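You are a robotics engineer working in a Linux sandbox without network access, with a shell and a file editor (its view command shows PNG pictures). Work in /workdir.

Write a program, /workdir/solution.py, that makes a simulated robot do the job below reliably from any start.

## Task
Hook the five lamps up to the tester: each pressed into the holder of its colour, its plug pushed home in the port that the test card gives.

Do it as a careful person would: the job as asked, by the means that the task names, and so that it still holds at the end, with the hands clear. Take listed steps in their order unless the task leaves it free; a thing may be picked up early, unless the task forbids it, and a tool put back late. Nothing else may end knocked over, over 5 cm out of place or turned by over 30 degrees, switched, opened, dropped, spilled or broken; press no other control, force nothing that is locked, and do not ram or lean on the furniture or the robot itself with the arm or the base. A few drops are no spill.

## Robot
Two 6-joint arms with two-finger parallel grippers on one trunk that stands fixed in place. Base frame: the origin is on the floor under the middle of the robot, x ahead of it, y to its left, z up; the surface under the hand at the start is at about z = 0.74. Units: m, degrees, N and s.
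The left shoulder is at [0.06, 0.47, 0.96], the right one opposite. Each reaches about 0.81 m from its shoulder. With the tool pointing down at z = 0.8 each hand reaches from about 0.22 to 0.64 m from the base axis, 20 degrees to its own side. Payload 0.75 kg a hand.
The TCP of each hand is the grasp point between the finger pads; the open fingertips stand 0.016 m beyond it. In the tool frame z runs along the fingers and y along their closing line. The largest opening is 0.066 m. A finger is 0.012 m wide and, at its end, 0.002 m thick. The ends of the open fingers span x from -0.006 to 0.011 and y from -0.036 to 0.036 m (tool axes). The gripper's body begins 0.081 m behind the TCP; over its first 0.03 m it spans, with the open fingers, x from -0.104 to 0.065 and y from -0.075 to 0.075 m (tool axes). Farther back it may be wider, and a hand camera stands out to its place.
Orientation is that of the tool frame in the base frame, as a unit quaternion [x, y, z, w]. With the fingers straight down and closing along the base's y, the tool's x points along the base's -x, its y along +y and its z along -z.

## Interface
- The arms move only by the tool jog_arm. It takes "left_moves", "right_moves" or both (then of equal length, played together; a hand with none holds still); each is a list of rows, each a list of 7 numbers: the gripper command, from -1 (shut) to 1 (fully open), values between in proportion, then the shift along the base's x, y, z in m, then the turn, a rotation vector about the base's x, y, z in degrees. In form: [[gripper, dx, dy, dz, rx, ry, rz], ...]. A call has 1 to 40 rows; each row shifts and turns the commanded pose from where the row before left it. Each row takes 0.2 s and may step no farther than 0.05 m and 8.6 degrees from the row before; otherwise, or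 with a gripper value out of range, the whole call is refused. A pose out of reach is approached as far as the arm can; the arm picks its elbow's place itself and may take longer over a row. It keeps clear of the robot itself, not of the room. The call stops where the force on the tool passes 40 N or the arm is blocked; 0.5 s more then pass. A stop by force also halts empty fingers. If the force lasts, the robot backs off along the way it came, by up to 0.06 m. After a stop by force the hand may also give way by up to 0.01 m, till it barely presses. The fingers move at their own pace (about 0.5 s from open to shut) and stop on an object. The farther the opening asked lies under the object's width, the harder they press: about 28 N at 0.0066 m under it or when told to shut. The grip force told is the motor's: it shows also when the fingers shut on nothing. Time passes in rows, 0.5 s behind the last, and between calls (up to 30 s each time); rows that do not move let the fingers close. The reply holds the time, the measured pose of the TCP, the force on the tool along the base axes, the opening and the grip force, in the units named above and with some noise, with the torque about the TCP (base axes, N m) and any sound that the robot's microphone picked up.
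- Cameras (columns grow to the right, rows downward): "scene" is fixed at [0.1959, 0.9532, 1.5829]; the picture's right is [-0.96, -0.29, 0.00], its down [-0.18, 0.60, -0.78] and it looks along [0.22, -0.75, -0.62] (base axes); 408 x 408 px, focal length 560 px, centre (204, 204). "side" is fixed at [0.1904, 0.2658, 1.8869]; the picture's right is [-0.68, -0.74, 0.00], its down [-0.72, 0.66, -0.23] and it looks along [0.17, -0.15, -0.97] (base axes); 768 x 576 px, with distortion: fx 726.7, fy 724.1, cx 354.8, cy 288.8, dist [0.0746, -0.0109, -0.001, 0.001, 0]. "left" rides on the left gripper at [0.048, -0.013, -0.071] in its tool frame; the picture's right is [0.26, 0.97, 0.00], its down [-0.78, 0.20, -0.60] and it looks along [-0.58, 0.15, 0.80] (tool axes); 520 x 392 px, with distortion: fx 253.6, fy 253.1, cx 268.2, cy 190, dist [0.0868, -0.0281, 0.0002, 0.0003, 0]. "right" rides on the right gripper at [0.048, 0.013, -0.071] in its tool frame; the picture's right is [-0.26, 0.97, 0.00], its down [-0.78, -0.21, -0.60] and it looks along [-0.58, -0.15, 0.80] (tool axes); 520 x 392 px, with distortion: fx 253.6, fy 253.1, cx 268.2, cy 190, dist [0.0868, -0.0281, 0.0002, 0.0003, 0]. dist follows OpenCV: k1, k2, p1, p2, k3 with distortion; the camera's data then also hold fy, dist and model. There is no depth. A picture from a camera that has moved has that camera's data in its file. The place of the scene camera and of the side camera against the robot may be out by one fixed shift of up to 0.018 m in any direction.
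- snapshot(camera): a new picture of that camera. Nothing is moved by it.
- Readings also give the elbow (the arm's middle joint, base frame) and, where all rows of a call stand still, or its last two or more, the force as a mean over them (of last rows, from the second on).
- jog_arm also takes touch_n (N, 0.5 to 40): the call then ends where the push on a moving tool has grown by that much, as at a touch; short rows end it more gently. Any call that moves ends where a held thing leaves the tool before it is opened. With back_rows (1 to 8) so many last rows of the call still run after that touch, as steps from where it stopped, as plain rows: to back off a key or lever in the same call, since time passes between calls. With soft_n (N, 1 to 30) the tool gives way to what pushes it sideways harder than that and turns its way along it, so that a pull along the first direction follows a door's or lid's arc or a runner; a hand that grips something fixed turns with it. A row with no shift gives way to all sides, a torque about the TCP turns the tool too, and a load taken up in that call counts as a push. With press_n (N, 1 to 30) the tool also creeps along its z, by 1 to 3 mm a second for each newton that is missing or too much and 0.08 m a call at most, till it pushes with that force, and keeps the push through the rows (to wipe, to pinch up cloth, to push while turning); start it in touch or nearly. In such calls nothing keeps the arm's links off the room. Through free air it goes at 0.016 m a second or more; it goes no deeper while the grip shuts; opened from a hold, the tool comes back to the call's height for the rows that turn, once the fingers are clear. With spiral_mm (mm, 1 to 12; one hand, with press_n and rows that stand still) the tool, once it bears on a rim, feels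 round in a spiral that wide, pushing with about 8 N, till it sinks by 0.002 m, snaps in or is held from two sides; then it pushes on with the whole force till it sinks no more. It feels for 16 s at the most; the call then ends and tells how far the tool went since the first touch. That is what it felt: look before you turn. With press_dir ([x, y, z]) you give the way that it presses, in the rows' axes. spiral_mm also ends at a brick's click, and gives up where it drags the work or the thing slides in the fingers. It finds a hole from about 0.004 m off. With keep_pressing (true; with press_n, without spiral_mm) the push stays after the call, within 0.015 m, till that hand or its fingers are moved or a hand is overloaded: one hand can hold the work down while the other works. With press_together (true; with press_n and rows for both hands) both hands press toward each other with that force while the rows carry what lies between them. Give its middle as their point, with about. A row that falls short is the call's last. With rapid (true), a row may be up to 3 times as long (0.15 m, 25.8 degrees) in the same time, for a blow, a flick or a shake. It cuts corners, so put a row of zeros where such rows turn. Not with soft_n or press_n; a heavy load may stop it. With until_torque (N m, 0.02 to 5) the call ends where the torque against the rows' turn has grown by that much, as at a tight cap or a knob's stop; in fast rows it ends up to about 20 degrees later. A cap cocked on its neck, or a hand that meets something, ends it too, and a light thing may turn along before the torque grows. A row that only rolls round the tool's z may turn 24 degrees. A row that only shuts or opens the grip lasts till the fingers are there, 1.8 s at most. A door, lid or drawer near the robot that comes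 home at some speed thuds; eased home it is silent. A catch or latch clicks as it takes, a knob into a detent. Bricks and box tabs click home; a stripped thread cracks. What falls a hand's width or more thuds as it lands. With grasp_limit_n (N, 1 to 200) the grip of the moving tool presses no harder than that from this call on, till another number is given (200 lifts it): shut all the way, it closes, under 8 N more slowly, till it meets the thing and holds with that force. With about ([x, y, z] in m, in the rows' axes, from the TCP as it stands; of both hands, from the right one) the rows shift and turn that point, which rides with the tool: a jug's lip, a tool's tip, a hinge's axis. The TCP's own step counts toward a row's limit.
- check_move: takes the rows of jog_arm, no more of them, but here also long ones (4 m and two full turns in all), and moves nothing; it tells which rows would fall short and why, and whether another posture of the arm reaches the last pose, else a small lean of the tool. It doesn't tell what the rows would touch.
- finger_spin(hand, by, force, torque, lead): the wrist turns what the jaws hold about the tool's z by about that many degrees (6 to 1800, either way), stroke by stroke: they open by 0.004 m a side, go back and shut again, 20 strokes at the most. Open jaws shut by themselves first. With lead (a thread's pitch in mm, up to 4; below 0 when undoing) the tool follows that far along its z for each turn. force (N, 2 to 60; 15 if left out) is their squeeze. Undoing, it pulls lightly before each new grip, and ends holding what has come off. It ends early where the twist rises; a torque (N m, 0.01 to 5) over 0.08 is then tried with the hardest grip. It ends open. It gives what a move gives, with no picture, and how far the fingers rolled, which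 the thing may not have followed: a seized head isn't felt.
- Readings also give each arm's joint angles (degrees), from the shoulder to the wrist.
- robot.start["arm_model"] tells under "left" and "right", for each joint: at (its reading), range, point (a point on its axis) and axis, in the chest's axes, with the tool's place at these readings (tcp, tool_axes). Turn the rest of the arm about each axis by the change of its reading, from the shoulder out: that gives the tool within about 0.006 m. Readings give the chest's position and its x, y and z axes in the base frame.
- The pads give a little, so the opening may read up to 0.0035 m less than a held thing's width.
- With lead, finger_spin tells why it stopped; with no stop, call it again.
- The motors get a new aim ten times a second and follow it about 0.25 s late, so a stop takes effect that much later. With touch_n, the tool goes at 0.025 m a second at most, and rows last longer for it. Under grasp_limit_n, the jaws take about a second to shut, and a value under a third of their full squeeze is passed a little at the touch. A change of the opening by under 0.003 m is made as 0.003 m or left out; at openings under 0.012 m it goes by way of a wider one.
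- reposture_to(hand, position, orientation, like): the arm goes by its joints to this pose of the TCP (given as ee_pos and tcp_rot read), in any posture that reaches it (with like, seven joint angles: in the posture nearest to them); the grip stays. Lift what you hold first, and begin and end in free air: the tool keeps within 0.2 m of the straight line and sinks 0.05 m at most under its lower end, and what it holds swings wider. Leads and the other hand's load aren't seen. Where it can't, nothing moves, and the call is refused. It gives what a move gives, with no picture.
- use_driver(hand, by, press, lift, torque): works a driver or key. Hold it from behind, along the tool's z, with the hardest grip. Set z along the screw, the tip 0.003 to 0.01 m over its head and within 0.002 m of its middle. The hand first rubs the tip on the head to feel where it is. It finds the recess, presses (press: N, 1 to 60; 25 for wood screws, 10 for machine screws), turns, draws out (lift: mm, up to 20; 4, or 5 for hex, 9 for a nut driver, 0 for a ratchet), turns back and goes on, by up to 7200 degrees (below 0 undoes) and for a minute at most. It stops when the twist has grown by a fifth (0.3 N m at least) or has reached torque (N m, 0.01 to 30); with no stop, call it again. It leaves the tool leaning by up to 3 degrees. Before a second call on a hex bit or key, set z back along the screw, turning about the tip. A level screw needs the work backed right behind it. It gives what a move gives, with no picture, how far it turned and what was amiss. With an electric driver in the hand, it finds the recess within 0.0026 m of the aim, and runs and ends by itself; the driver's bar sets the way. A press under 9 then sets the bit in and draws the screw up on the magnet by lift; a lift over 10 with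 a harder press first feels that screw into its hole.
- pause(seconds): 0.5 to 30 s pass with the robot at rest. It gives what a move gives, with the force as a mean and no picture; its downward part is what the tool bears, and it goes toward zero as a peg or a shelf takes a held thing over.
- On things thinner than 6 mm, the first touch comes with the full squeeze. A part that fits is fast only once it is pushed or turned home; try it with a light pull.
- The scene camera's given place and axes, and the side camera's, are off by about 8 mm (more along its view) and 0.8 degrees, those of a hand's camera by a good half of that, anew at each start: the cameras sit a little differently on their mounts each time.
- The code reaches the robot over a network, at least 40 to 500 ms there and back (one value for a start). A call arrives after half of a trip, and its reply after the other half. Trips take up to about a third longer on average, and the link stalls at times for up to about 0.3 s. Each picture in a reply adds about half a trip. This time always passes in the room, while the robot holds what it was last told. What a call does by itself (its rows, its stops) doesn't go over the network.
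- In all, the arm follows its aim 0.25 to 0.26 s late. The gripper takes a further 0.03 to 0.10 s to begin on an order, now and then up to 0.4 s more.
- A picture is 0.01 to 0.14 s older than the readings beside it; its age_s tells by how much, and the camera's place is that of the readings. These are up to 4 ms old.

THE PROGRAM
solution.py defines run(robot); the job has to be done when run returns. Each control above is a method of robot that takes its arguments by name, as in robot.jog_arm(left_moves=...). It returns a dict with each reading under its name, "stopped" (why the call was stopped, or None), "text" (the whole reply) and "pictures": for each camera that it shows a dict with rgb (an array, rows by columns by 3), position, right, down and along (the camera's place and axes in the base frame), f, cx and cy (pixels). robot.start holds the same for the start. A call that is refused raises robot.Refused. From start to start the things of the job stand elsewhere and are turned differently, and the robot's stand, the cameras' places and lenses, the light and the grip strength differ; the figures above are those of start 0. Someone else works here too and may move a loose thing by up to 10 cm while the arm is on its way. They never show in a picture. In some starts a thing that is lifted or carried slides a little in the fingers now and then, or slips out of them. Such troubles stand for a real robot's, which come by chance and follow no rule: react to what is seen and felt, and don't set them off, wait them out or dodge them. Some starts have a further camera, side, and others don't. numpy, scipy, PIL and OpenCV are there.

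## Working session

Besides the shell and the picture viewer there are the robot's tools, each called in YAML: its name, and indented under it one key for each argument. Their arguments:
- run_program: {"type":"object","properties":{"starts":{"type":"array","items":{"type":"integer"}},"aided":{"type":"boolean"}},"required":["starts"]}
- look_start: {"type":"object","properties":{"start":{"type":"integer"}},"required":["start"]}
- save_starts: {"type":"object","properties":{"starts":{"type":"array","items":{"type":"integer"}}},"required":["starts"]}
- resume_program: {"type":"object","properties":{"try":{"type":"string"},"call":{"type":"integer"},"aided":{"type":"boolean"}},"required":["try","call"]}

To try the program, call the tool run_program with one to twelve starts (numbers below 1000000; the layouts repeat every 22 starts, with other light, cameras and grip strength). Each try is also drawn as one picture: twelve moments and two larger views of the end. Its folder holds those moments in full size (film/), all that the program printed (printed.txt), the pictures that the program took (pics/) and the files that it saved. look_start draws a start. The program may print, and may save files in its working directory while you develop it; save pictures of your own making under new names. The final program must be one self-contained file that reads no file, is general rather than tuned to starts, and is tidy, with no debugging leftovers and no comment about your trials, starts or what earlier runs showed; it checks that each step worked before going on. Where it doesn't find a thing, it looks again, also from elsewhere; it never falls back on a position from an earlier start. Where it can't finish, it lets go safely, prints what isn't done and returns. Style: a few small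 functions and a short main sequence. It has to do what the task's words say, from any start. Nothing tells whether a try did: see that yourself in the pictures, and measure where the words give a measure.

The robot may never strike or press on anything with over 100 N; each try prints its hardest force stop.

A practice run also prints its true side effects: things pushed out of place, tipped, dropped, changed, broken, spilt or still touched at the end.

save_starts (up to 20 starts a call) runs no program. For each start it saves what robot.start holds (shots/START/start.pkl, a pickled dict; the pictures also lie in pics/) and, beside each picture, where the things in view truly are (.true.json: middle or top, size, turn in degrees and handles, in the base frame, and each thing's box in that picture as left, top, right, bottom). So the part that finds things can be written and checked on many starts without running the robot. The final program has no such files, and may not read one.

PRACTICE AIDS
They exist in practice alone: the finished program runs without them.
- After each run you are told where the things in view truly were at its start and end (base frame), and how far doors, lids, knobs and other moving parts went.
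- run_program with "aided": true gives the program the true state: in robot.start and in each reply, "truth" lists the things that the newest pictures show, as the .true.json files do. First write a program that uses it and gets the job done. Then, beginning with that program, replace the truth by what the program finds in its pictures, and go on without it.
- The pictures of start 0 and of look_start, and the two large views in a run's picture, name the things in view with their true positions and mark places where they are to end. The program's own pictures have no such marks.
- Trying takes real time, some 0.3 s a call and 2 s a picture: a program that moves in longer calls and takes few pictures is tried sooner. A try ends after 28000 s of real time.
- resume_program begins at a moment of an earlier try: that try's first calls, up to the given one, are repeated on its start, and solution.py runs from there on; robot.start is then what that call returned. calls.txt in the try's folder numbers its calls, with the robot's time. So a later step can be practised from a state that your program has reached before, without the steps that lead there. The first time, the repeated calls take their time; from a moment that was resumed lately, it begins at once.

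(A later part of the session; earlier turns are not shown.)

```bash
cd /workdir; sed -n 1,300p w/p4_job.py
```

```text
# ---------------------------------------------------------------- planning

def hand_points(opening):
    """Points along the gripper's outermost edges, in the tool's frame."""
    y = opening / 2
    edges = [([-0.004, y + 0.001, 0.017], [-0.028, y + 0.008, -0.06]), ([0.01, y + 0.002, 0.017], [0.02, y + 0.026, -0.03]),
             ([0.02, y + 0.026, -0.03], [0.02, 0.078, -0.075]), ([0.02, 0.078, -0.075], [-0.035, 0.078, -0.075]),
             ([-0.035, 0.078, -0.075], [-0.11, 0.02, -0.075]), ([0.03, 0.015, -0.055], [0.07, 0.025, -0.07]), ([0.07, 0.025, -0.07], [0.045, 0.03, -0.2])]
    half = np.vstack([np.linspace(a, b, 6) for a, b in edges])
    return np.vstack([half, half * [1, -1, 1]])


def clearance(tools, opening, boxes):
    """The least distance from the hand to the boxes (pose of the middle, half sizes) for each tool pose."""
    points = hand_points(opening) @ tools[:, :3, :3].swapaxes(1, 2) + tools[:, None, :3, 3]
    beyond = np.array([abs(place(inv(M), points)) - half for M, half in boxes])
    return (norm(np.maximum(beyond, 0), axis=3) + np.minimum(beyond.max(3), 0)).min((0, 2))


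def crowding(room, scale):
    return np.exp(np.minimum(-room / scale, 5))


def upright(M):
    return M[2, 0] < -0.7


def in_socket(goal):
    return goal[2, 3] > -0.04


def tip(thing, arm, socket):
    """Where the tip of a held thing's pin is, in a socket's frame."""
    return place(inv(socket) @ arm.pose @ arm.held, thing.PIN * X)


class Move:
    """One hand's way of taking a thing to a goal in the tester's frame: the angle of its grip, and its roll at either end."""

    def __init__(self, cost, arm, goal, angle, pick_roll, put_roll):
        self.cost, self.arm, self.goal, self.angle = cost, arm, goal, angle
        self.pick_roll, self.put_roll = turn('X', pick_roll), turn('X', put_roll)

    def grip(self, thing):
        return self.pick_roll @ thing.grip(self.angle, not upright(thing.pose))


class Job:
    ROLLS = np.arange(-180, 180, 10)

    def __init__(self, robot):
        self.arms = left, right = Arm(robot, 'left'), Arm(robot, 'right')
        left.other, right.other = right, left
        self.lamps, self.plugs = ({colour: kind(colour) for colour in PAINT} for kind in (Lamp, Plug))
        self.things = [*self.lamps.values(), *self.plugs.values()]
        self.tester = self.colours = None

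    def obstacles(self, but=None):
        """The robot's body, the tester, the lamps and the plugs in its ports, as boxes."""
        boxes = [(pose([0, 0, 0.6]), [0.192, 0.6, 0.243])]
        if self.tester is not None:
            boxes.append((self.tester @ pose(-0.0275 * Z), [0.055, 0.13, 0.0275]))
        standing = [thing for thing in self.things if thing.pose is not None and (isinstance(thing, Lamp) or thing.seat is not None)]
        return boxes + [thing.box(thing.pose) for thing in standing if thing is not but]

    def effort(self, arm, tools, opening, thing=None, margin=0.012):
        """The cost of each tool pose, from the arm's posture and from what is near the hand."""
        busy = [] if arm.other.held is None else arm.other.boxes()
        return arm.strain(tools) + crowding(clearance(tools, opening, self.obstacles(thing) + busy), margin)

    def grip_costs(self, arm, thing, M, lying):
        """The cost of holding the thing at pose M, for each of its grips and each roll about its axis."""
        rolls = np.array([M @ turn('X', roll) for roll in self.ROLLS])
        tools = (rolls @ np.array([thing.grip(angle, lying) for angle in thing.ANGLES])[:, None]).reshape(-1, 4, 4)
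        table = (pose([0.4, 0, min(TABLE, M[2, 3] - 0.006) - 0.11]), [1, 1, 0.1])
        room = clearance(tools, thing.OPENING, self.obstacles(thing) + [table])
        askew = tools[:, 2, 1] / (0.25 if M[2, 3] < TABLE + 0.018 else 0.7)
        cost = arm.strain(tools) + 0.5 * arm.strain(tools @ back(0.09)) + 0.6 * crowding(room, 0.004) + askew ** 2
        return (cost + 100 * (tools[:, 2, 2] > -0.45)).reshape(len(thing.ANGLES), -1)

    def best_move(self, thing, start, goal, arms=None):
        """The easiest way for one hand to take the thing from a pose to a goal. A lamp's lead should end up towards the robot,
        and a plug's push should not have too long a lever on the shoulder."""
        liking = np.minimum(list(thing.ANGLES.values()), 50 if in_socket(goal) else 0.3)[:, None, None]
        first, last = self.ROLLS[:, None], self.ROLLS
        twist = upright(start) * ((first / 60) ** 4 + ((last - first) / 70) ** 2) + upright(goal) * (last / 110) ** 2
        corners = 100 * isinstance(thing, Plug) * (first % 90)
        moves, end = [], self.tester @ goal
        for arm in arms or self.arms:
            pick, put = (self.grip_costs(arm, thing, M, not upright(start)) for M in (start, end))
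            lever = in_socket(goal) * abs(np.cross(end[:3, 3] - arm.shoulder, end[:3, 0])[2])
            cost = pick[:, :, None] + put[:, None] + liking + twist + corners + crowding(0.62 - lever, 0.05)
            a, i, j = np.unravel_index(cost.argmin(), cost.shape)
            moves.append(Move(cost.min(), arm, goal, list(thing.ANGLES)[a], self.ROLLS[i], self.ROLLS[j]))
        return min(moves, key=lambda move: move.cost)

    def by_way_of(self, thing, stop):
        """The first of two moves that take a thing home with a stop on the way, at the cost of both."""
        move = self.best_move(thing, thing.pose, stop)
        move.cost += 1 + self.best_move(thing, self.tester @ stop, thing.home).cost
        return move

    def stops(self, thing):
        """Where a thing can be put down for another grip: in a free holder, or on the table in front of the tester."""
        taken = [lamp.seat for lamp in self.lamps.values() if lamp.seat is not None]
        holders = [holder(k) for k in range(5) if isinstance(thing, Lamp) and all(apart(holder(k), seat) > 0.01 for seat in taken)]
        spots = [pose([-0.14, y, thing.WIDTH / 2 - 0.055]) @ turn('Z', yaw) for y in (-0.08, 0, 0.08) for yaw in (-50, 0, 50)]
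        return holders + ([] if upright(thing.pose) else spots)

    def plan(self, thing):
        moves = [self.best_move(thing, thing.pose, thing.home)]
        if moves[0].cost > 2 and not thing.at_home():
            moves += [self.by_way_of(thing, stop) for stop in self.stops(thing)]
        return min(moves, key=lambda move: move.cost)

    def covers(self, colour, plug):
        """How likely the lead of this colour, once it is hooked up, comes down on a loose plug."""
        if plug.pose is None:
            return 0.5
        x, y, _ = place(inv(self.tester), plug.pose[:3, 3])
        ends = sorted(things[colour].home[1, 3] for things in (self.lamps, self.plugs))
        return ramp(x, -0.28, -0.19) * ramp(abs(y - np.clip(y, *ends)), 0.1, 0.04)

    def order(self):
        """The order of the colours that leaves a free holder for each hand-over and buries no loose plug under a lead."""
        homes, costs = {colour: k for k, colour in enumerate(self.colours)}, {}
        for (colour, lamp), k in itertools.product(self.lamps.items(), range(5)):
            costs[colour, k] = 0 if lamp.pose is None else (self.best_move(lamp, lamp.pose, lamp.home) if k == homes[colour] else self.by_way_of(lamp, holder(k))).cost

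        def cost(order):
            moves = sum(min(costs[colour, homes[later]] for later in order[i:]) for i, colour in enumerate(order))
            return moves + 1.5 * sum(self.covers(earlier, self.plugs[later]) for earlier, later in itertools.combinations(order, 2))
        return min(itertools.permutations(self.colours), key=cost)

    # ------------------------------------------------------------ looking

    def use(self, arm):
        """Sends idle hands other than this one out of the way."""
        for other in self.arms:
            if other is not arm and other.held is None and apart(other.pose, other.rest) > 0.05:
                other.travel(other.rest, 0.03)
        return arm

    def hover(self, spot, offset, arms):
        """Brings the hand that gets there most easily to an offset (in its own axes) from a spot."""
        leans = grid(np.arange(-75, 76, 15), np.arange(0, 51, 10)).reshape(-1, 2)
        tools = np.array([pose(spot) @ leaning(*lean) @ pose(offset) for lean in leans])
        liking = norm((leans - [0, 12]) / [60, 35], axis=1) ** 2
        arm, costs = min(((arm, self.effort(arm, tools, 0.066) + liking) for arm in arms), key=lambda item: item[1].min())
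        if arm.held is None:
            arm.grip = 1.0
        self.use(arm).travel(tools[costs.argmin()], 0.03)
        return arm

    def overlook(self, spot, arms=None, distance=0.18):
        return self.hover(spot, [0.04, 0, -distance], arms or self.arms).look()

    def see_tester(self, view, doubt):
        """Measures the tester anew, and with it what sits in it; tells whether it shows."""
        model, sigma = tester_model(self.colours, [ball for thing in self.things for ball in thing.balls()]), [doubt] * 3 + [doubt / 3] * 3
        M, share = fit(view, model, self.tester, sigma, 0.4)
        guess = spot_tester(view, self.colours)[0] if share < 0.65 else None
        if guess is not None:
            M, _ = max((M, share), fit(view, model, guess, [7, 7, 7, 2, 2, 2], 0.4), key=lambda item: item[1])
        if M is not None:
            self.tester = M
            for thing in self.things:
                thing.pose = thing.pose if thing.seat is None else M @ thing.seat
        return M is not None

    def find_tester(self, arms=None):
        middle = np.array([0.5, -0.03, TESTER_TOP]) if self.tester is None else self.tester[:3, 3]
        for shift in ([0, 0], [-0.09, 0], [0.06, -0.1], [0.06, 0.1], [-0.07, -0.12], [-0.07, 0.12], [0.1, 0], [-0.16, 0]):
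            view = self.overlook(middle + [*shift, 0] + 0.03 * X, arms, 0.22)
            guess, colours = spot_tester(view, self.colours)
            if guess is not None:
                self.tester, self.colours = guess, colours
                if self.see_tester(view, 7):
                    return view
        raise Setback('the tester was not found')

    def read_card(self):
        """The port (from 0) for each colour. The fingers hide part of the card, so its two columns are read from different places."""
        colours = digits = None
        for ahead, side in itertools.product((0.12, 0.07, 0.17), (-0.13, 0.13, -0.2, 0.2, -0.06, 0.06)):
            if (digits if side < 0 else colours) is None:
                view = self.overlook(self.tester[:3, 3] + [ahead, side, 0], distance=0.22)
                faces = [card_face(view, self.tester, yaw) for yaw in (0, -10, 10, -20, 20)]
                sure, reading = max((read_digits(*face) for face in faces), key=lambda item: item[0])
                digits = digits or (reading if sure > 0.45 else None)
                colours = colours or next(filter(None, (read_dots(*face) for face in faces)), None)
        if not (colours and digits):
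            raise Setback('the test card could not be read')
        return dict(zip(colours, digits))

    def see_seated(self, view, thing):
        """Tells whether the thing shows in its socket, and notes whether it is all the way home there."""
        seat = self.tester @ thing.seat
        M, _ = thing.measure(view, seat, [4, 1.5, 1.5, 4, 4, 4])
        if M is not None:
            thing.pose, thing.done = M, thing.snapped and abs((inv(seat) @ M)[0, 3]) < 0.004
        return M is not None

    def may_lie(self, thing, view, spots, level, reach):
        """Which of some spots at one level the thing can be at."""
        x, y, _ = place(inv(self.tester), spots).T
        ok = (norm(spots - view.eye, axis=1) < 0.4) & (((abs(x) < 0.065) & (abs(y) < 0.14)) == (level > TESTER_TOP))
        lamp = self.lamps[thing.colour]
        if thing is not lamp and lamp.pose is not None:
            ok &= (x < 0.08) & (norm(spots - lamp.pose[:3, 3], axis=1) < LEAD + 0.05)
        for other in (lamp, thing):
            if other.seat is not None or other is not thing and other.pose is not None:
                ok &= norm(np.cross(unit(spots - view.eye), place(other.pose, other.MIDDLE) - view.eye), axis=1) > 1.2 * other.WIDTH
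        return ok if thing.pose is None else ok & (norm(spots - thing.pose[:3, 3], axis=1) < reach)

    def sight(self, view, thing, sure, reach=1.0):
        """Looks for a thing in a picture: in its socket, if it has one, or else within reach of where it was."""
        if thing.seat is not None and self.see_seated(view, thing):
            return True
        last, found = thing.pose, []
        for _, guess in thing.candidates(view, lambda spots, level: self.may_lie(thing, view, spots, level, reach))[:4]:
            if upright(guess) and last is not None and upright(last):
                guess = pose(guess[:3, 3], last[:3, :3])
            M, merit = thing.measure(view, guess, [5, 5, 5, 1, 3, 3] if upright(guess) else [4, 4, 5, 4, 4, 8])
            unlikely = isinstance(thing, Lamp) and not (upright(guess) or thing.handled) or thing.seat is not None
            found.append((merit - 0.2 * unlikely - (0.25 * apart(guess, last) / reach if last is not None else 0), M))
        merit, M = max(found, key=lambda item: item[0], default=(0, None))
        if merit > sure:
            thing.pose, thing.seat, thing.snapped = M, None, False
        return merit > sure

    def see_held(self, view, thing, arm):
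        """Measures how the thing sits in the fingers, where it may have slid or tipped."""
        pivot, fits = pose(thing.STATION * X), []
        for angle in (0, -14, 14, -28, 28):
            fits.append(fit(view, thing.model, arm.pose @ arm.held @ pivot @ turn('Y', angle) @ inv(pivot), [3, 0.4, 2, 1, 5, 1], 0.42))
            if fits[-1][1] > 0.7:
                break
        M, _ = max(fits, key=lambda item: item[1])
        if M is None:
            raise Setback(f'the {thing.name} does not show in the fingers')
        arm.held = inv(arm.pose) @ M
        middle, half = thing.box(M)
        view.hide(place(middle, half * list(itertools.product((-1, 1), repeat=3))))

    def survey(self):
        """Looks over the table until each lamp has shown, and where the plugs lie."""
        x, y, _ = self.tester[:3, 3]
        first = [[x + 0.02, y - 0.27], *([max(x - 0.2, 0.27), y + side] for side in (-0.16, 0, 0.18)), [x + 0.02, y + 0.3]]
        for i, spot in enumerate(first + sorted(AREA, key=lambda spot: norm([spot[0] - x, abs(spot[1] - y) / 2 - 0.14]))):
            if i >= len(first) and all(lamp.pose is not None for lamp in self.lamps.values()):
                return
            view = self.overlook([*spot, TABLE + 0.02], distance=0.22)
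            for thing in self.things:
                if thing.pose is None:
                    self.sight(view, thing, 0.95)

    def find(self, thing):
        """Looks for a thing where it should be, then farther and farther away and with less and less demand; tells whether it showed."""
        lamp = self.lamps[thing.colour]
        expected = self.tester[:2, 3] - [0.2, 0] if thing.pose is None else thing.pose[:2, 3]
        if thing is not lamp and lamp.pose is not None:
            way = expected - lamp.pose[:2, 3]
            expected = lamp.pose[:2, 3] + unit(way) * min(norm(way), LEAD - 0.06)
        for sure, count in ((0.92, 3), (0.8, 9), (0.65, 18)):
            for spot in [expected] + sorted(AREA, key=lambda spot: norm(spot - expected))[:count]:
                view = self.overlook([*spot, TABLE + 0.02])
                self.see_tester(view, 9)
                if self.sight(view, thing, sure):
                    return True
        return False

    # ------------------------------------------------------------ handling

    def approach(self, thing, opening):
        """Brings a hand to where it can take the thing, and plans anew on what it sees from there."""
        move = self.plan(thing)
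        for attempt in range(5):
            if move.cost > 12:
                raise Setback(f'no hand can get at the {thing.name}')
            arm = self.use(move.arm)
            arm.grip = opening / 0.033 - 1
            arm.travel(thing.pose @ move.grip(thing) @ back(0.09))
            view = arm.look()
            self.see_tester(view, 7)
            if not self.sight(view, thing, 0.55, 0.15):
                raise Setback(f'the {thing.name} is not where it was')
            for lamp in self.lamps.values():
                if lamp is not thing and lamp.seat is None and lamp.pose is not None and apart(lamp.pose, thing.pose) < 0.15:
                    self.sight(view, lamp, 0.85, 0.15)
            move = self.best_move(thing, thing.pose, move.goal, [arm])
            if move.cost > 2 + 2 * attempt:
                move = self.plan(thing)
            step = gap(arm.pose, thing.pose @ move.grip(thing) @ back(0.09))
            if move.arm is arm and norm(step[:3]) < 0.045 + 0.02 * attempt and norm(step[3:]) < 0.5 + 0.25 * attempt:
                return move
        raise Setback(f'the {thing.name} could not be made out')
```

```bash
cd /workdir; sed -n 300,560p w/p4_job.py; cat w/dev.py
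```

```text
    def pick(self, thing, move):
        arm, grip = move.arm, move.grip(thing)
        run_up = arm.run_up((thing.pose @ grip)[:3, 2], 0.014)
        arm.land(thing.pose @ grip @ back(0.033), run_up, 0.006)
        M, _ = fit(arm.look(), thing.model, thing.pose, [4, 4, 4, 1, 2, 2] if upright(thing.pose) else [4, 4, 4, 2, 2, 5])
        if M is None:
            raise Setback(f'the {thing.name} does not show from near by')
        thing.pose, thing.handled = M, True
        if arm.land(M @ grip, run_up, 0.0018) > 0.009:
            raise Setback(f'the fingers did not get round the {thing.name}')
        arm.set_opening(0)
        if abs(arm.opening + 0.001 - thing.WIDTH) > 0.003:
            raise Setback(f'the {thing.name} was not gripped')
        grip = inv(move.pick_roll) @ grip
        grip[[0, 2], 3] = (inv(M @ move.pick_roll) @ arm.pose)[[0, 2], 3]
        arm.held = inv(grip)

    def lift(self, thing, arm):
        """Draws the thing out of its socket or off the table."""
        arm.jog(split(-0.045 * thing.pose[:3, 0] if upright(thing.pose) or thing.seat is not None else 0.045 * Z, 0.008))
        thing.seat = None

    def lay_out(self, lamp, arm):
        """If a held lamp's plug may lie under another lead or too near the robot, lifts the lamp till the plug hangs free
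        and lays that down again in front of the tester, with its tail towards the hand that will take it."""
        plug = self.plugs[lamp.colour]
        buried = any(other.done and self.covers(colour, plug) > 0.25 for colour, other in self.plugs.items())
        if plug.seat is None and (buried or plug.pose is None or plug.pose[0, 3] < 0.245):
            x, y, _ = place(self.tester, [-0.19, lamp.home[1, 3] / 2, 0])
            spot, side = np.array([max(x, 0.29), y]), np.sign((self.tester @ plug.home)[1, 3])
            halfway = (arm.pose[:2, 3] + (spot if plug.pose is None else plug.pose[:2, 3])) / 2
            for point in ([*halfway, TABLE + LEAD + 0.04], [*spot, TABLE + LEAD + 0.04], [spot[0], spot[1] + 0.09 * side, TABLE + LEAD - 0.1]):
                self.hover(point, -0.04 * X, [arm])
            plug.pose = pose([*spot, TABLE])

    def aim(self, thing, move, distance):
        """The tool's pose that has the pin this far before its socket."""
        return self.tester @ move.goal @ move.put_roll @ pose(-(thing.PIN + distance) * X) @ inv(move.arm.held)

    def see_both(self, thing, arm, doubt):
        """Measures the held thing and the tester in one picture; tells whether the tester shows."""
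        view = arm.look()
        self.see_held(view, thing, arm)
        return self.see_tester(view, doubt)

    def carry(self, thing, move):
        """Carries the thing to a place from which the hand can see all of the tester."""
        arm = move.arm
        for _ in range(3):
            arm.travel(pose(place(self.tester, [-0.015, move.goal[1, 3], 0]), self.aim(thing, move, 0)[:3, :3]) @ back(0.12))
            before = self.tester
            if not self.see_both(thing, arm, 8):
                self.find_tester([arm])
            elif apart(before, self.tester) < 0.035:
                return
        raise Setback('the tester could not be made out')

    def line_up(self, thing, move, beside):
        """Brings the pin just before its socket, or as far beside that as asked. The readings' error changes
        on the way down, so the pin and the socket are measured again until the hand has all but got there."""
        arm = move.arm
        self.carry(thing, move)
        arm.go(pose(0.03 * Z) @ self.aim(thing, move, 0.012), 0.015)
        run_up = arm.run_up((self.tester @ move.goal)[:3, 0], 0.006)
        for doubt in (6, 4, 2.5, 2.5, 2.5):
            if not self.see_both(thing, arm, doubt):
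                raise Setback('the tester does not show from near by')
            lookout = self.aim(thing, move, 0.006)
            step = gap(arm.pose, lookout)
            if norm(step[:3]) < 0.005 and norm(step[3:]) < np.radians(3):
                break
            if arm.strain(lookout[None])[0] > 3:
                raise Setback(f'the {thing.name} sits askew in the fingers')
            arm.land(lookout, run_up, 0.003)
        socket = self.tester @ move.goal
        for _ in range(4):
            miss = np.r_[-0.002, beside] - tip(thing, arm, socket)
            if norm(miss * [0.5, 1, 1]) > 0.001:
                arm.step(socket[:3, :3] @ miss * (1 if norm(miss) > 0.0015 else 0.7), run_up)

    def poke(self, thing, move):
        """Moves the pin on gently and tells whether it has entered the socket."""
        arm, socket = move.arm, self.tester @ move.goal
        arm.jog(split(0.008 * socket[:3, 0], 0.003))
        arm.bear(4.5 * socket[:3, 0])
        x, y, z = tip(thing, arm, socket)
        return x - 0.5 * np.hypot(y, z) > thing.ENTERED

    def hold_down(self, arm, y):
        """Sets a hand's shut fingertips on the tester's top, as near to the line y as it can, and bears down."""
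        busy = [(inv(self.tester) @ M, half) for M, half in arm.other.boxes()]
        if not self.see_tester(self.overlook(place(self.tester, [0, y / 2 + arm.shoulder[1] / 8, 0]), [arm]), 9):
            raise Setback('the other hand does not see the tester')
        spots = grid([-0.033, 0.035], np.arange(-0.108, 0.11, 0.012), [0]).reshape(-1, 3)
        outward = heading(place(self.tester, y * Y) - arm.shoulder)
        leans = [leaning(outward + yaw, tilt) @ turn('Z', roll) @ back(0.017) for yaw, tilt, roll in grid([-20, 0, 20], [15, 25, 35, 45, 55], [-80, -40, 0, 40, 80]).reshape(-1, 3)]
        tools = np.array([pose(spot + 0.012 * Z) @ leans for spot in place(self.tester, spots)]).reshape(-1, 4, 4)
        costs = arm.strain(tools) + np.repeat(abs(spots[:, 1] - y) / 0.1 + 0.2 * (spots[:, 0] < 0), len(leans))
        costs += crowding(clearance(tools, 0, self.obstacles()), 0.005) + 2 * crowding(clearance(inv(self.tester) @ tools, 0, busy), 0.01)
        if costs.min() > 8:
            raise Setback('the other hand cannot reach the tester')
        arm.grip = -1.0
        arm.travel(pose(0.03 * Z) @ tools[costs.argmin()])
        if arm.land(tools[costs.argmin()], arm.run_up(-Z, 0.006), 0.004) < 0.012:
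            arm.bear(-7 * Z, -0.012 * Z)
            if norm(arm.force) < 24:
                arm.bear(-12 * Z)

    @contextlib.contextmanager
    def steadied(self, arm, y):
        """The tester would slide under a plug's push, so this hand holds it down meanwhile."""
        tester = self.tester
        with contextlib.suppress(Setback):
            self.hold_down(arm, y)
        self.tester = tester
        yield
        with contextlib.suppress(Setback):
            arm.bear(0 * Z, 0.03 * Z)
            arm.travel(arm.rest, 0.03)

    def press_home(self, thing, arm):
        """Pushes harder step by step, with a wiggle against the friction, till the thing snaps in or the hand has gone too far for that."""
        start, aimed, (along, across, _) = arm.pose, 0, (self.tester @ thing.home)[:3, :3].T
        wiggle = np.outer([1, 1, -1, -1, -1, -1, 1, 1], 0.00125 * across)
        with contextlib.nullcontext() if arm.snapped or upright(thing.home) else self.steadied(arm.other, thing.home[1, 3]), contextlib.suppress(Setback):
            for _ in range(11):
                gone = max(gap(start, arm.pose)[:3] @ along, aimed)
                if arm.snapped or gone > 0.011:
                    break
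                push = arm.push + 2.5 * along * (norm(arm.push) < 23 and norm(arm.force) < 30)
                arm.bear(push, (gone - aimed) * along, wiggle if norm(push) > 11 else ())
                aimed = gone
            arm.bear(0 * X)
        thing.snapped = thing.done = arm.snapped

    def let_go(self, arm):
        arm.held = None
        if arm.push.any():
            arm.bear(0 * X)
        if arm.grip == -1:
            arm.set_opening(arm.opening + 0.016)
        arm.jog(split(gap(arm.pose, arm.pose @ back(0.06)), 0.015))

    def set_down(self, thing, arm, goal, turns=(0,)):
        """Sets the thing down near a goal in front of the tester, where the table is bare and it can be taken again."""
        view = self.overlook(place(self.tester, goal[:3, 3]), [arm], 0.15)
        self.see_tester(view, 9)
        options = grid(np.arange(-0.04, 0.041, 0.02), np.arange(-0.08, 0.081, 0.02), turns).reshape(-1, 3)
        places = np.array([self.tester @ pose(goal[:3, 3] + [x, y, 0]) @ turn('Z', yaw) @ pose(R=goal[:3, :3]) for x, y, yaw in options])
        around = grid(*2 * [np.linspace(-0.027, 0.027, 19)], [0]).reshape(-1, 3)
        costs = 6 * view.at(view.marks(), (places @ pose(thing.MIDDLE))[:, None, :3, 3] + around).mean(1) + norm(options[:, :2], axis=1) / 0.15
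        costs += self.effort(arm, places @ inv(arm.held), arm.opening, thing, 0.005)
        M = places[min(np.argsort(costs)[:10], key=lambda i: costs[i] + self.best_move(thing, places[i], thing.home).cost / 2)]
        arm.travel(pose(0.03 * Z) @ M @ inv(arm.held))
        arm.land(pose(0.005 * Z) @ M @ inv(arm.held), arm.run_up(-Z, 0.006), 0.003)
        thing.pose = pointing(M[:3, 3], M[:3, 0])

    def insert(self, thing, move):
        """Puts the pin into a socket, and presses it home if that is the thing's own."""
        arm = move.arm
        for beside in 0.001 * (thing.BEST_AIM + np.array([[0, 0], [0, 0], [-1.2, -0.5], [1.2, -0.5], [0, 1.2]])):
            self.line_up(thing, move, beside)
            arm.snapped = False
            if self.poke(thing, move):
                thing.seat = move.goal @ move.put_roll @ (inv(move.pick_roll) if upright(move.goal) else np.eye(4))
                if thing.at_home():
                    self.press_home(thing, arm)
                if thing.done or not thing.at_home() or self.see_both(thing, arm, 4) and tip(thing, arm, self.tester @ thing.home)[0] > thing.PIN / 2:
                    thing.pose = self.tester @ thing.seat
                    return
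            thing.seat = None
            arm.bear(0 * X, -0.03 * (self.tester @ move.goal)[:3, 0])
        raise Setback(f'the {thing.name} did not go into its socket')

    def advance(self, thing, move):
        """Takes the gripped thing to the move's goal and lets it go there."""
        if thing.at_home():
            move.arm.snapped = False
            self.press_home(thing, move.arm)
        else:
            self.lift(thing, move.arm)
            if isinstance(thing, Lamp) and move.goal is thing.home:
                self.lay_out(thing, move.arm)
            if in_socket(move.goal):
                self.insert(thing, move)
            else:
                self.set_down(thing, move.arm, move.goal @ move.put_roll)
        self.let_go(move.arm)

    def recover(self, thing):
        """After a setback, sets down what is still held loose and takes the hands away."""
        for arm in self.arms:
            if arm.held is not None and thing.seat is None:
                M = arm.pose @ arm.held
                thing.pose = pose([*M[:2, 3], TABLE])
                with contextlib.suppress(Setback):
                    if arm.opening > 0.006:
                        arm.bear(0 * X, -0.025 * M[:3, 0])
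                        self.set_down(thing, arm, pose([-0.14, arm.shoulder[1] / 12, -0.043], (inv(self.tester) @ M)[:3, :3]), (-40, -20, 0, 20, 40))
            with contextlib.suppress(Setback):
                if arm.held is not None or arm.pose[2, 3] < CLEAR - 0.07:
                    self.let_go(arm)

    def mount(self, thing):
        """Takes a thing home, in as many moves and attempts as that needs."""
        lost = isinstance(thing, Plug) or thing.pose is None or thing.handled
        for attempt in range(8):
            try:
                if thing.done or lost and not self.find(thing) or thing.done:
                    return
                move = self.approach(thing, thing.OPENING - 0.006 * (attempt % 3 == 2))
                self.pick(thing, move)
                self.advance(thing, move)
                lost = False
            except Setback as setback:
                print(f'{setback}; trying again')
                self.recover(thing)
                lost = True

    def check(self):
        """Takes back the mark 'done' from each thing that doesn't show at home, from any of several places."""
        doubted = [thing for thing in self.things if thing.done]
        for spot in ([-0.07, 0.06, 0], [-0.07, -0.06, 0], [-0.11, 0, 0], [-0.02, 0.12, 0], [-0.02, -0.12, 0]):
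            if doubted:
                view = self.overlook(place(self.tester, spot), distance=0.15)
                if not self.see_tester(view, 9):
                    view = self.find_tester()
                doubted = [thing for thing in doubted if not (self.see_seated(view, thing) and thing.done)]
        for thing in doubted:
            thing.done = False


AREA = list(grid([0.25, 0.37, 0.49, 0.61], np.arange(-0.45, 0.46, 0.15)).reshape(-1, 2))


def run(robot):
    job = Job(robot)
    try:
        job.find_tester()
        ports = job.read_card()
        for k, colour in enumerate(job.colours):
            job.lamps[colour].home, job.plugs[colour].home = holder(k), port(ports[colour])
        job.survey()
        order = job.order()
        for _ in range(2):
            for colour in order:
                job.mount(job.lamps[colour])
                if job.lamps[colour].done:
                    job.mount(job.plugs[colour])
            job.check()
            if all(thing.done for thing in job.things):
                break
    except Setback as setback:
        print(setback)
    with contextlib.suppress(Setback):
        job.use(None)
    missing = [thing.name for thing in job.things if not thing.done]
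    print('Not done: ' + ', '.join(missing) if missing else 'All five lamps are hooked up.')
"""dev harness: logs steps, saves looks with overlays and resumable states"""
import sys, os, pickle, time, traceback, builtins
sys.path.insert(0,'/workdir/w')
import core
from core import *
np.set_printoptions(precision=3,suppress=True,linewidth=200)
class Abort(BaseException): pass
MAXSET,MAXCALLS=5,680
class S: sets=0; calls=0; t=0.0; depth=0; n=0; truth={}; view=None; LOG=None; last=None
def say(*a):
    if S.LOG is None: S.LOG=open('log.txt','w')
    print(f'{S.calls:4d} {S.t:5.0f} '+' '*S.depth+' '.join(map(str,a)),file=S.LOG,flush=True)
def mm(g): return '['+' '.join(f'{v:.1f}' for v in np.r_[g[:3]*1000,np.degrees(g[3:])])+']'
def ps(M): return 'None' if M is None else f'({M[0,3]*1000:.0f},{M[1,3]*1000:.0f},{M[2,3]*1000:.0f} h{heading(M[:3,0]):.0f} e{np.degrees(np.arcsin(np.clip(M[2,0],-1,1))):.0f})'
def draw(view,model,M,im,z=1,bad=False):
    E,uv,n,seen=outline(view,model,M); off,st=nearest_edges(view,uv,n,E[:,9:],2)
    for p,s,o,t in zip(uv,seen,off,st):
        if s: cv2.circle(im,tuple(np.clip((p+.5)*z-.5,-99,9999).round().astype(int).tolist()),1,(255,0,255) if bad else (0,255,0) if abs(o)<1.2 and t>5 else (0,0,255),-1)
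class Spy:
    def __init__(s,r): s.r=r; s.start=r.start; s.Refused=r.Refused
    def __getattr__(s,k):
        f=getattr(s.r,k)
        def g(**kw):
            if S.sets>MAXSET or S.calls>MAXCALLS: raise Abort
            r=f(**kw); S.calls+=1; S.t=r.get('time',S.t); S.last=r
            if k=='snapshot': S.truth={t['name']:t for t in r.get('truth',[])}; S.pic=r['pictures'][kw['camera']]
            extra=[l for l in r['text'].split('\n') if not l.startswith(('left_','right_','chest','time','left j','right j','stops so far'))] if k!='snapshot' else []
            if extra: say('   >',' | '.join(extra)[:260])
            return r
        return g
def wrap(cls,name,pre=None,post=None):
    f=getattr(cls,name)
    def g(self,*a,**k):
        if pre: say(name,pre(self,*a,**k))
        S.depth+=1
        try: r=f(self,*a,**k)
        except Setback as e:
            if not hasattr(e,'told'): say('!! SETBACK',e); e.told=1; S.sets+=1
            raise
        finally: S.depth-=1
        if post:
            t=post(self,r,*a,**k)
            if t: say(name,'->',t)
        return r
    setattr(cls,name,g)
def flush():
    if S.view is not None: cv2.imwrite(f'looks/{S.n:03d}.jpg',S.view.im,[1,92])
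def install():
    os.makedirs('looks',exist_ok=True); core.print=lambda *a:say('PRINT',*a)
    look=Arm.look
    def look2(self):
        flush(); S.n+=1; S.view=None; v=look(self); S.view=v
        v.im=cv2.resize((255*(np.clip(S.pic['rgb']/255.*v.rgb.mean()/S.pic['rgb'].mean(),0,1))**.8).astype(np.uint8)[...,::-1],None,fx=2,fy=2,interpolation=cv2.INTER_CUBIC)
        pickle.dump(dict(pic=S.pic,camera=v.camera,tool=self.pose,opening=self.opening,truth=S.truth,side=self.side),open(f'looks/{S.n:03d}.pkl','wb'))
        say(f'#{S.n} look',self.side,(self.pose[:3,3]*1000).round(),np.degrees(self.joints).round()); return v
    Arm.look=look2
    fit0=core.fit
    def fit2(view,model,guess,sigma,least=0.5):
        M,share=fit0(view,model,guess,sigma,least)
        nm=getattr(getattr(model,'__self__',None),'name',model.__qualname__.split('_')[0])
        say('  fit',nm,f'{share:.2f}',ps(guess) if M is None else ps(M)+' d'+mm(gap(np.eye(4),inv(guess)@M)),'FAIL' if M is None else '')
        if hasattr(view,'im'): draw(view,model,guess if M is None else M,view.im,2,M is None)
        S.fits=getattr(S,'fits',[]); S.fits.append((S.n,nm,guess,sigma,M,share))
        return M,share
    core.fit=fit2
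    mv=lambda m:f'{m.arm.side} cost {m.cost:.2f} angle {m.angle} rolls {np.degrees(np.arctan2(m.pick_roll[2,1],m.pick_roll[1,1])):.0f},{np.degrees(np.arctan2(m.put_roll[2,1],m.put_roll[1,1])):.0f} goal {ps(m.goal)}'
    def state(job,thing):
        if thing.done: return '(done) '+thing.name
        robots=[a.robot for a in job.arms]
        for a in job.arms: a.robot=None
        pickle.dump(job,open(f'state_{S.calls}.pkl','wb'))
        for a,r in zip(job.arms,robots): a.robot=r
        S.name=thing.name; return '=========== '+thing.name
    def tr(thing):
        t=S.truth.get(thing.colour+(' plate lamp' if isinstance(thing,Lamp) else ' lamp plug')); T=S.truth.get('lamp tester')
        if not t: return ''
        s=f" true {t['centre']} tilt {t.get('tilt')}"
        if T: s+=f" rel {(place(inv(pose(T['centre'])@turn('Z',(T['yaw']+180)%180-90)),t['centre'])*1000).round()}"
        return s
    wrap(Job,'mount',state)
    wrap(Job,'find_tester',lambda j,*a:'',lambda j,r,*a:ps(j.tester)+str(j.colours))
    wrap(Job,'read_card',lambda j:'',lambda j,r:str({k:int(v) for k,v in r.items()}))
    wrap(Job,'survey',lambda j:'',lambda j,r:' '.join(t.name[0]+t.name[-4]+ps(t.pose) for t in j.things))
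    wrap(Job,'order',None,lambda j,r,*a:str(r))
    wrap(Job,'find',lambda j,t:t.name,lambda j,r,t:(ps(t.pose) if r else 'NOT FOUND')+tr(t))
    wrap(Job,'plan',None,lambda j,r,*a:mv(r))
    wrap(Job,'approach',None,lambda j,r,*a:mv(r))
    def pk(j,r,t,m): S.held=m.arm.held; return f'opening {m.arm.opening} off {mm(gap(t.grip(m.angle,not upright(t.pose)),inv(m.arm.held)))}'
    wrap(Job,'pick',None,pk)
    wrap(Job,'see_held',None,lambda j,r,v,t,a:mm(gap(np.eye(4),inv(S.held)@a.held)))
    wrap(Job,'see_seated',None,lambda j,r,v,t:f'{t.name} {r and mm(gap(np.eye(4),inv(j.tester@t.seat)@t.pose))} {tr(t)}')
    wrap(Job,'check',lambda j:'',lambda j,r:str([t.name for t in j.things if not t.done]))
    wrap(Job,'recover',lambda j,*a:''); wrap(Job,'set_down',lambda j,*a:'',lambda j,r,t,*a:ps(t.pose))
    wrap(Arm,'land',None,lambda a,r,M,ru,w: f'off {mm(gap(a.pose,M))}')
    k0,h0,b0=Job.poke,Job.press_home,Arm.bear
    f=lambda t:'({:.1f} {:.1f} {:.1f})'.format(*t)
    def poke(job,t,m):
        a=m.arm; K=job.tester@m.goal; t0=tip(t,a,K)*1000; q=np.degrees(a.joints).round(); slip=gap(np.eye(4),inv(S.held)@a.held)
        r=k0(job,t,m); t1=tip(t,a,K)*1000
        S.pokes=getattr(S,'pokes',[]); S.pokes.append((S.calls,S.n,t.name,a.side,t0,t1,r,q))
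        say('poke','in' if r else 'MISS',f(t0),f(t1),f'q{q[1]:.0f},{q[2]:.0f} slip {slip[0]*1000:.0f},{np.degrees(slip[4]):.0f}'); return r
    def press(job,t,a):
        K=job.tester@t.home; tr=[tip(t,a,K)*1000]; top=[0]; F=[]
        def bear(b,*x):
            try: b0(b,*x)
            finally:
                if b is a: tr.append(tip(t,a,K)*1000); F.append(norm(a.force)); top[0]=max(top[0],norm(x[0]))
                else: say('brace',x[0][2],'F',b.force,'at',(place(inv(job.tester),b.pose[:3,3])*1000).round(),np.degrees(b.joints).round())
        Arm.bear=bear
        try: h0(job,t,a)
        finally: Arm.bear=b0
        say('push','SNAP' if a.snapped else 'FAIL',f'{top[0]:.1f}N',' '.join(f'{t[0]:.1f}' for t in tr[:-1]),f(tr[-2]) if len(tr)>1 else '','F',np.round(F[:-1]).astype(int))
    Job.poke,Job.press_home=poke,press
    l0=Job.lay_out
    def lay(j,t,a):
        c=S.calls; l0(j,t,a)
        if S.calls>c: say('laid',ps(j.plugs[t.colour].pose))
    Job.lay_out=lay
    wrap(Job,'hold_down',lambda j,a,y:f'{a.side} y {y*1000:.0f}')
def main(robot,body=None):
    install(); t=time.process_time()
    try: (body or core.run)(Spy(robot))
    except Abort: say('ABORT')
    except Exception: say(traceback.format_exc()); print(traceback.format_exc()[-600:])
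    flush(); pickle.dump(getattr(S,'fits',[]),open('fits.pkl','wb')); pickle.dump(getattr(S,'pokes',[]),open('pokes.pkl','wb')); say('cpu',round(time.process_time()-t))
def resume(robot,path):
    job=pickle.load(open('/workdir/runs/'+path,'rb')); r=robot.pause(seconds=0.5)
    for a,b in zip(job.arms,job.arms[::-1]): a.robot=robot; a.note(r); a.other=b
    for t in job.things: t.snapped=getattr(t,'snapped',t.done)
    return job
```

```bash
cd /workdir; ls runs | tail -20; cat runs/033*/log.txt | cut -c1-170 | head -130
```

```text
025_start3
026_start10
026_start3
027_start10
027_start3
027_start5
028_start1
028_start10
028_start19
028_start3
029_start10
030_start1
030_start10
030_start15
030_start19
030_start3
030_start5
031_start3
032_start3
033_start10
   1   656 mount =========== red lamp
   1   656   plan -> right cost 0.56 angle 115 rolls 10,10 goal (0,48,2 h0 e-90)
   3   660   #1 look right [ 593. -357.  891.] [14. 28. 87. -7. 42. 28.]
   3   660     fit tester 0.00 (488,-169,793 h-8 e2) FAIL
   3   660     fit red lamp 0.91 (620,-356,760 h104 e-85) d[2.0 1.4 0.4 -0.0 0.6 1.1] 
   3   660     fit red lamp 0.59 (617,-355,760 h158 e6) d[-13.8 -2.9 9.2 0.1 -5.9 2.1] 
   3   660  approach -> right cost 0.58 angle 115 rolls 20,10 goal (0,48,2 h0 e-90)
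   5   666   land -> off [0.9 -1.1 0.8 0.4 -0.6 -0.2]
   6   666   #2 look right [ 606. -355.  817.] [ 15.  38.  83. -15.  40.  46.]
   6   666     fit red lamp 0.85 (619,-363,761 h99 e-85) d[-1.8 -6.1 -1.7 -0.0 -0.5 -0.3] 
   7   668   land -> off [-0.0 1.0 -0.1 0.2 -1.1 -0.0]
   8   670  pick -> opening 0.0197 off [-0.7 0.0 1.2 0.0 -0.0 0.0]
  11   675  TELL [ 0.5  -0.31  1.13] (547,-316,1158 h179 e-21) [20. 23. 42. -6. 95. 19.] [0.501, -0.312, 0.816] 6
  13   678  TELL [ 0.3  -0.12  1.13] (338,-117,1146 h-179 e-20) [ 59.  13.  58. -18.  98.  54.] [0.29, -0.096, 0.807] 9
  15   680  TELL [ 0.3  -0.21  0.99] (341,-204,996 h179 e-10) [ 47.   2. 101.  -8.  71.  50.] [0.287, -0.141, 0.747] 87
  15   680  laid (303,-118,740 h0 e0)
  17   683  #3 look right [ 429. -114.  904.] [ 53.  28.  85. -29.  59.  85.]
  17   683     fit red lamp 0.71 (433,-114,878 h28 e-86) d[-1.7 0.1 2.0 -0.0 -1.0 0.1] 
  17   683  see_held -> [-1.7 0.1 2.0 -0.0 -1.0 0.1]
  17   683    fit tester 0.91 (476,-169,784 h-10 e-4) d[-12.0 -2.4 -7.8 1.2 5.6 -2.3] 
  19   686  #4 look right [ 482. -123.  869.] [ 46.  37.  75. -20.  59.  75.]
  19   686     fit red lamp 0.44 (482,-122,843 h121 e-86) d[-0.5 0.1 -0.3 0.0 -0.5 -0.1] 
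  19   686     fit red lamp 0.52 (484,-122,843 h3 e-82) d[-0.8 0.1 -3.1 0.0 2.6 0.3] 
  19   686     fit red lamp 0.36 (479,-120,843 h151 e-72) FAIL
  19   686     fit red lamp 0.31 (490,-125,844 h-14 e-66) FAIL
  19   686     fit red lamp 0.31 (475,-119,845 h155 e-58) FAIL
  19   686  see_held -> [-2.3 0.2 2.9 -0.0 -12.4 0.4]
  19   686    fit tester 0.90 (481,-166,790 h-10 e-3) d[3.4 4.3 5.3 0.3 -0.3 0.0] 
  21   691  land -> off [0.7 -0.6 0.4 -0.3 0.2 0.5]
  22   691  #5 look right [ 493. -123.  839.] [41. 43. 67. -7. 64. 65.]
  22   691     fit red lamp 0.50 (489,-120,814 h146 e-75) d[0.1 0.0 -0.9 -0.0 10.3 -0.2] 
  22   691     fit red lamp 0.47 (492,-121,812 h-1 e-79) d[2.0 -0.1 -2.3 -0.0 -0.1 0.1] 
  22   691     fit red lamp 0.50 (489,-120,814 h146 e-75) d[-0.4 0.0 3.1 0.0 -3.6 -0.2] 
  22   691     fit red lamp 0.22 (498,-123,815 h-13 e-66) FAIL
  22   691     fit red lamp 0.41 (484,-118,816 h152 e-67) d[-0.7 0.1 1.6 0.0 -9.4 -0.5] 
  22   691  see_held -> [-2.0 0.2 2.0 -0.1 -2.1 0.3]
  22   691    fit tester 0.85 (484,-166,793 h-10 e-3) d[2.8 0.8 3.2 -0.0 -0.1 -0.0] 
  23   695  land -> off [0.1 0.9 0.3 -0.0 0.0 -0.2]
  24   695  #6 look right [ 493. -122.  842.] [ 44.  40.  73. -19.  57.  74.]
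  24   695     fit red lamp 0.49 (493,-121,816 h127 e-84) d[0.8 -0.0 0.3 0.0 1.5 0.2] 
  24   695     fit red lamp 0.49 (494,-122,816 h9 e-81) d[-0.1 -0.0 -2.8 0.0 2.2 1.1] 
  24   695     fit red lamp 0.37 (489,-120,817 h150 e-72) FAIL
  24   695     fit red lamp 0.39 (501,-124,818 h-13 e-66) FAIL
  24   695     fit red lamp 0.28 (486,-118,819 h155 e-58) FAIL
  24   695  see_held -> [-1.3 0.2 2.4 -0.1 -0.6 0.5]
  24   695    fit tester 0.86 (482,-167,790 h-10 e-3) d[-1.2 -1.8 -2.8 0.0 -0.0 -0.1] 
  27   701  poke MISS (-1.8 0.1 -1.3) (1.5 1.1 -0.1) q40,74 slip -1,-1
  30   705  #7 look right [ 439. -105.  912.] [ 51.  31.  77. -21.  64.  80.]
  30   705     fit red lamp 0.51 (441,-104,885 h116 e-85) d[-0.2 -0.1 -0.2 -0.0 -0.1 -0.3] 
  30   705     fit red lamp 0.55 (442,-104,886 h11 e-84) d[-1.2 -0.0 -3.6 -0.0 5.5 -0.4] 
  30   705     fit red lamp 0.38 (437,-103,886 h149 e-72) FAIL
  30   705     fit red lamp 0.53 (443,-105,886 h-14 e-66) d[-1.5 -0.0 -5.6 -0.0 0.2 -0.4] 
  30   705     fit red lamp 0.25 (434,-102,888 h154 e-58) FAIL
  30   705  see_held -> [-2.0 0.2 2.7 0.0 -9.1 0.1]
  30   705    fit tester 0.90 (476,-166,786 h-10 e-4) d[-6.1 -0.1 -4.6 -0.3 0.4 0.4] 
  32   708  #8 look right [ 485. -122.  882.] [ 42.  37.  69. -10.  65.  67.]
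  32   708     fit red lamp 0.53 (484,-120,856 h119 e-84) d[0.5 -0.1 0.2 0.0 1.0 0.1] 
  32   708     fit red lamp 0.42 (485,-120,856 h11 e-82) d[-0.0 0.1 -3.0 0.0 3.1 0.2] 
  32   708     fit red lamp 0.48 (483,-119,857 h139 e-78) d[-0.8 0.2 2.8 -0.0 -6.3 0.4] 
  32   708     fit red lamp 0.45 (485,-120,856 h-6 e-74) d[-1.2 0.2 -6.5 -0.0 8.7 -0.0] 
  32   708     fit red lamp 0.42 (479,-118,856 h148 e-67) d[0.9 -0.1 3.3 -0.1 -9.7 0.8] 
  32   708  see_held -> [-1.6 0.1 3.0 0.0 -8.1 0.1]
  32   708    fit tester 0.89 (481,-163,792 h-10 e-3) d[4.4 3.9 5.8 0.3 -0.3 -0.0] 
  34   713  land -> off [-0.3 0.4 1.6 0.1 -0.0 0.0]
  35   713  #9 look right [ 492. -120.  841.] [ 43.  42.  69. -12.  61.  68.]
  35   713     fit red lamp 0.50 (490,-118,814 h145 e-78) d[0.7 -0.1 -0.4 -0.0 7.8 -0.0] 
  35   713     fit red lamp 0.52 (491,-118,814 h106 e-87) d[-0.5 -0.0 -3.8 -0.0 12.1 -0.3] 
  35   713     fit red lamp 0.49 (490,-118,814 h145 e-78) d[-0.0 -0.0 3.6 -0.0 -6.4 0.0] 
  35   713     fit red lamp 0.26 (498,-121,816 h-13 e-66) FAIL
  35   713     fit red lamp 0.40 (485,-116,815 h151 e-69) d[0.3 0.3 2.5 -0.0 -11.1 0.2] 
  35   713  see_held -> [-1.6 0.1 3.3 0.0 -10.0 -0.2]
  35   713    fit tester 0.86 (482,-166,791 h-10 e-3) d[2.0 -2.9 0.2 -0.0 -0.0 -0.3] 
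  38   719  poke MISS (-2.1 -0.2 -0.2) (1.2 0.9 1.1) q42,70 slip -2,-10
  41   723  #10 look right [ 459. -112.  919.] [ 45.  34.  69. -10.  70.  68.]
  41   723     fit red lamp 0.51 (457,-109,893 h126 e-84) d[-0.5 0.0 -0.5 -0.0 1.4 0.1] 
  41   723     fit red lamp 0.45 (458,-109,893 h7 e-84) d[-1.4 0.2 -3.7 -0.0 4.9 -0.5] 
  41   723     fit red lamp 0.45 (457,-109,893 h143 e-76) d[-0.3 0.0 2.8 -0.0 -4.5 0.7] 
  41   723     fit red lamp 0.46 (459,-110,893 h-8 e-74) d[-1.5 0.2 -6.6 -0.0 9.3 -0.0] 
  41   723     fit red lamp 0.44 (452,-108,895 h151 e-70) d[-0.8 -0.5 1.7 0.0 -11.7 -0.1] 
  41   723  see_held -> [-2.0 0.1 2.7 0.0 -8.6 -0.1]
  41   723    fit tester 0.89 (478,-162,790 h-10 e-3) d[-5.3 3.6 -1.9 -0.1 0.2 0.6] 
  43   725  #11 look right [ 484. -118.  886.] [ 43.  37.  69. -10.  65.  67.]
  43   725     fit red lamp 0.54 (482,-116,860 h115 e-84) d[0.2 -0.0 0.1 0.0 -0.1 -0.1] 
  43   725     fit red lamp 0.44 (483,-116,860 h12 e-83) d[-0.3 0.0 -3.1 -0.0 3.5 -0.4] 
  43   725     fit red lamp 0.44 (481,-115,861 h139 e-78) d[-0.8 0.1 2.8 -0.0 -6.7 0.1] 
  43   725     fit red lamp 0.20 (490,-118,861 h-11 e-66) FAIL
  43   725     fit red lamp 0.31 (475,-113,863 h153 e-57) FAIL
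  43   725  see_held -> [-1.8 0.1 2.8 0.0 -8.7 -0.2]
  43   725    fit tester 0.88 (481,-163,791 h-10 e-3) d[2.9 -0.5 1.4 0.1 -0.1 -0.3] 
  45   731  land -> off [1.2 1.3 2.0 0.5 0.0 -0.2]
  46   731  #12 look right [ 490. -121.  840.] [ 42.  42.  70. -11.  61.  67.]
  46   731     fit red lamp 0.54 (489,-119,813 h133 e-84) d[0.6 -0.1 0.3 0.0 1.6 0.0] 
  46   731     fit red lamp 0.42 (490,-120,813 h-3 e-82) d[0.3 -0.0 -2.8 -0.0 2.6 -0.5] 
  46   731     fit red lamp 0.53 (488,-119,813 h146 e-77) d[0.2 -0.1 3.8 -0.0 -5.7 0.3] 
  46   731     fit red lamp 0.28 (496,-122,815 h-14 e-66) FAIL
  46   731     fit red lamp 0.39 (481,-117,816 h156 e-58) FAIL
  46   731  see_held -> [-1.3 0.0 3.2 0.1 -7.1 -0.2]
  46   731    fit tester 0.87 (483,-166,792 h-10 e-3) d[2.5 -3.1 0.6 -0.0 -0.1 -0.4] 
  51   741  poke MISS (-1.6 -0.5 -1.2) (1.2 0.2 0.3) q42,70 slip -1,-7
  54   745  #13 look right [ 453. -111.  918.] [ 47.  32.  72. -12.  68.  71.]
  54   745     fit red lamp 0.57 (452,-109,890 h139 e-78) d[0.9 -0.1 -0.4 0.0 7.5 0.8] 
  54   745     fit red lamp 0.46 (453,-109,892 h3 e-83) d[-1.7 0.2 -3.7 -0.0 3.8 -0.7] 
  54   745     fit red lamp 0.53 (452,-109,891 h140 e-78) d[0.2 -0.0 3.6 -0.0 -6.5 0.5] 
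  54   745     fit red lamp 0.53 (454,-109,892 h-9 e-72) d[-2.0 0.1 -6.5 -0.0 6.9 0.1] 
  54   745     fit red lamp 0.30 (445,-106,894 h154 e-58) FAIL
  54   745  see_held -> [-0.4 -0.0 2.9 0.1 0.4 0.6]
  54   745    fit tester 0.89 (477,-163,789 h-10 e-4) d[-5.8 2.4 -2.9 -0.1 0.2 0.6] 
  56   748  #14 look right [ 481. -115.  891.] [ 47.  35.  73. -21.  61.  76.]
  56   748     fit red lamp 0.56 (484,-114,863 h107 e-84) d[-0.2 -0.0 -0.2 -0.0 -0.1 0.2] 
  56   748     fit red lamp 0.55 (484,-113,865 h17 e-83) d[-2.2 0.2 -4.0 -0.0 5.4 -0.5] 
  56   748     fit red lamp 0.45 (483,-113,864 h104 e-85) d[-1.4 0.1 2.9 0.0 -14.6 -0.1] 
  56   748     fit red lamp 0.48 (486,-114,864 h-12 e-65) d[-1.9 0.2 -5.6 0.0 -0.4 -0.9] 
  56   748     fit red lamp 0.25 (477,-111,866 h153 e-58) FAIL
  56   748  see_held -> [-0.6 -0.1 2.7 0.1 0.4 0.7]
  56   748    fit tester 0.90 (479,-165,788 h-10 e-4) d[1.9 -1.5 -0.6 0.2 0.1 -0.2] 
  58   753  land -> off [0.1 0.2 0.5 -0.2 0.1 0.5]
  59   753  #15 look right [ 486. -120.  839.] [ 46.  40.  75. -22.  56.  78.]
  59   753     fit red lamp 0.51 (488,-119,812 h123 e-85) d[0.1 0.1 0.2 0.0 -0.1 -0.2] 
  59   753     fit red lamp 0.52 (489,-119,813 h10 e-84) d[-1.3 0.2 -3.4 -0.0 4.5 -0.3] 
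  59   753     fit red lamp 0.38 (484,-118,813 h149 e-71) FAIL
  59   753     fit red lamp 0.52 (489,-119,814 h-1 e-78) d[-3.4 0.3 -6.7 0.1 12.7 0.6] 
  59   753     fit red lamp 0.33 (481,-117,815 h154 e-57) FAIL
  59   753  see_held -> [-2.5 0.2 3.2 0.1 -15.0 1.3]
  59   753    fit tester 0.88 (481,-168,789 h-10 e-3) d[3.2 -3.3 1.2 -0.1 -0.4 -0.4] 
  60   757  land -> off [-0.0 1.0 0.8 -0.1 0.3 0.1]
  61   757  #16 look right [ 495. -127.  838.] [40. 44. 64. -5. 66. 62.]
  61   757     fit red lamp 0.38 (492,-124,812 h118 e-85) FAIL
  61   757     fit red lamp 0.43 (492,-125,812 h51 e-87) d[0.4 -0.1 -3.5 -0.0 9.2 -0.3] 
  61   757     fit red lamp 0.54 (486,-122,813 h154 e-63) d[0.5 0.2 -1.8 -0.0 9.1 -0.5] 
  61   757     fit red lamp 0.16 (499,-127,814 h-13 e-66) FAIL
```

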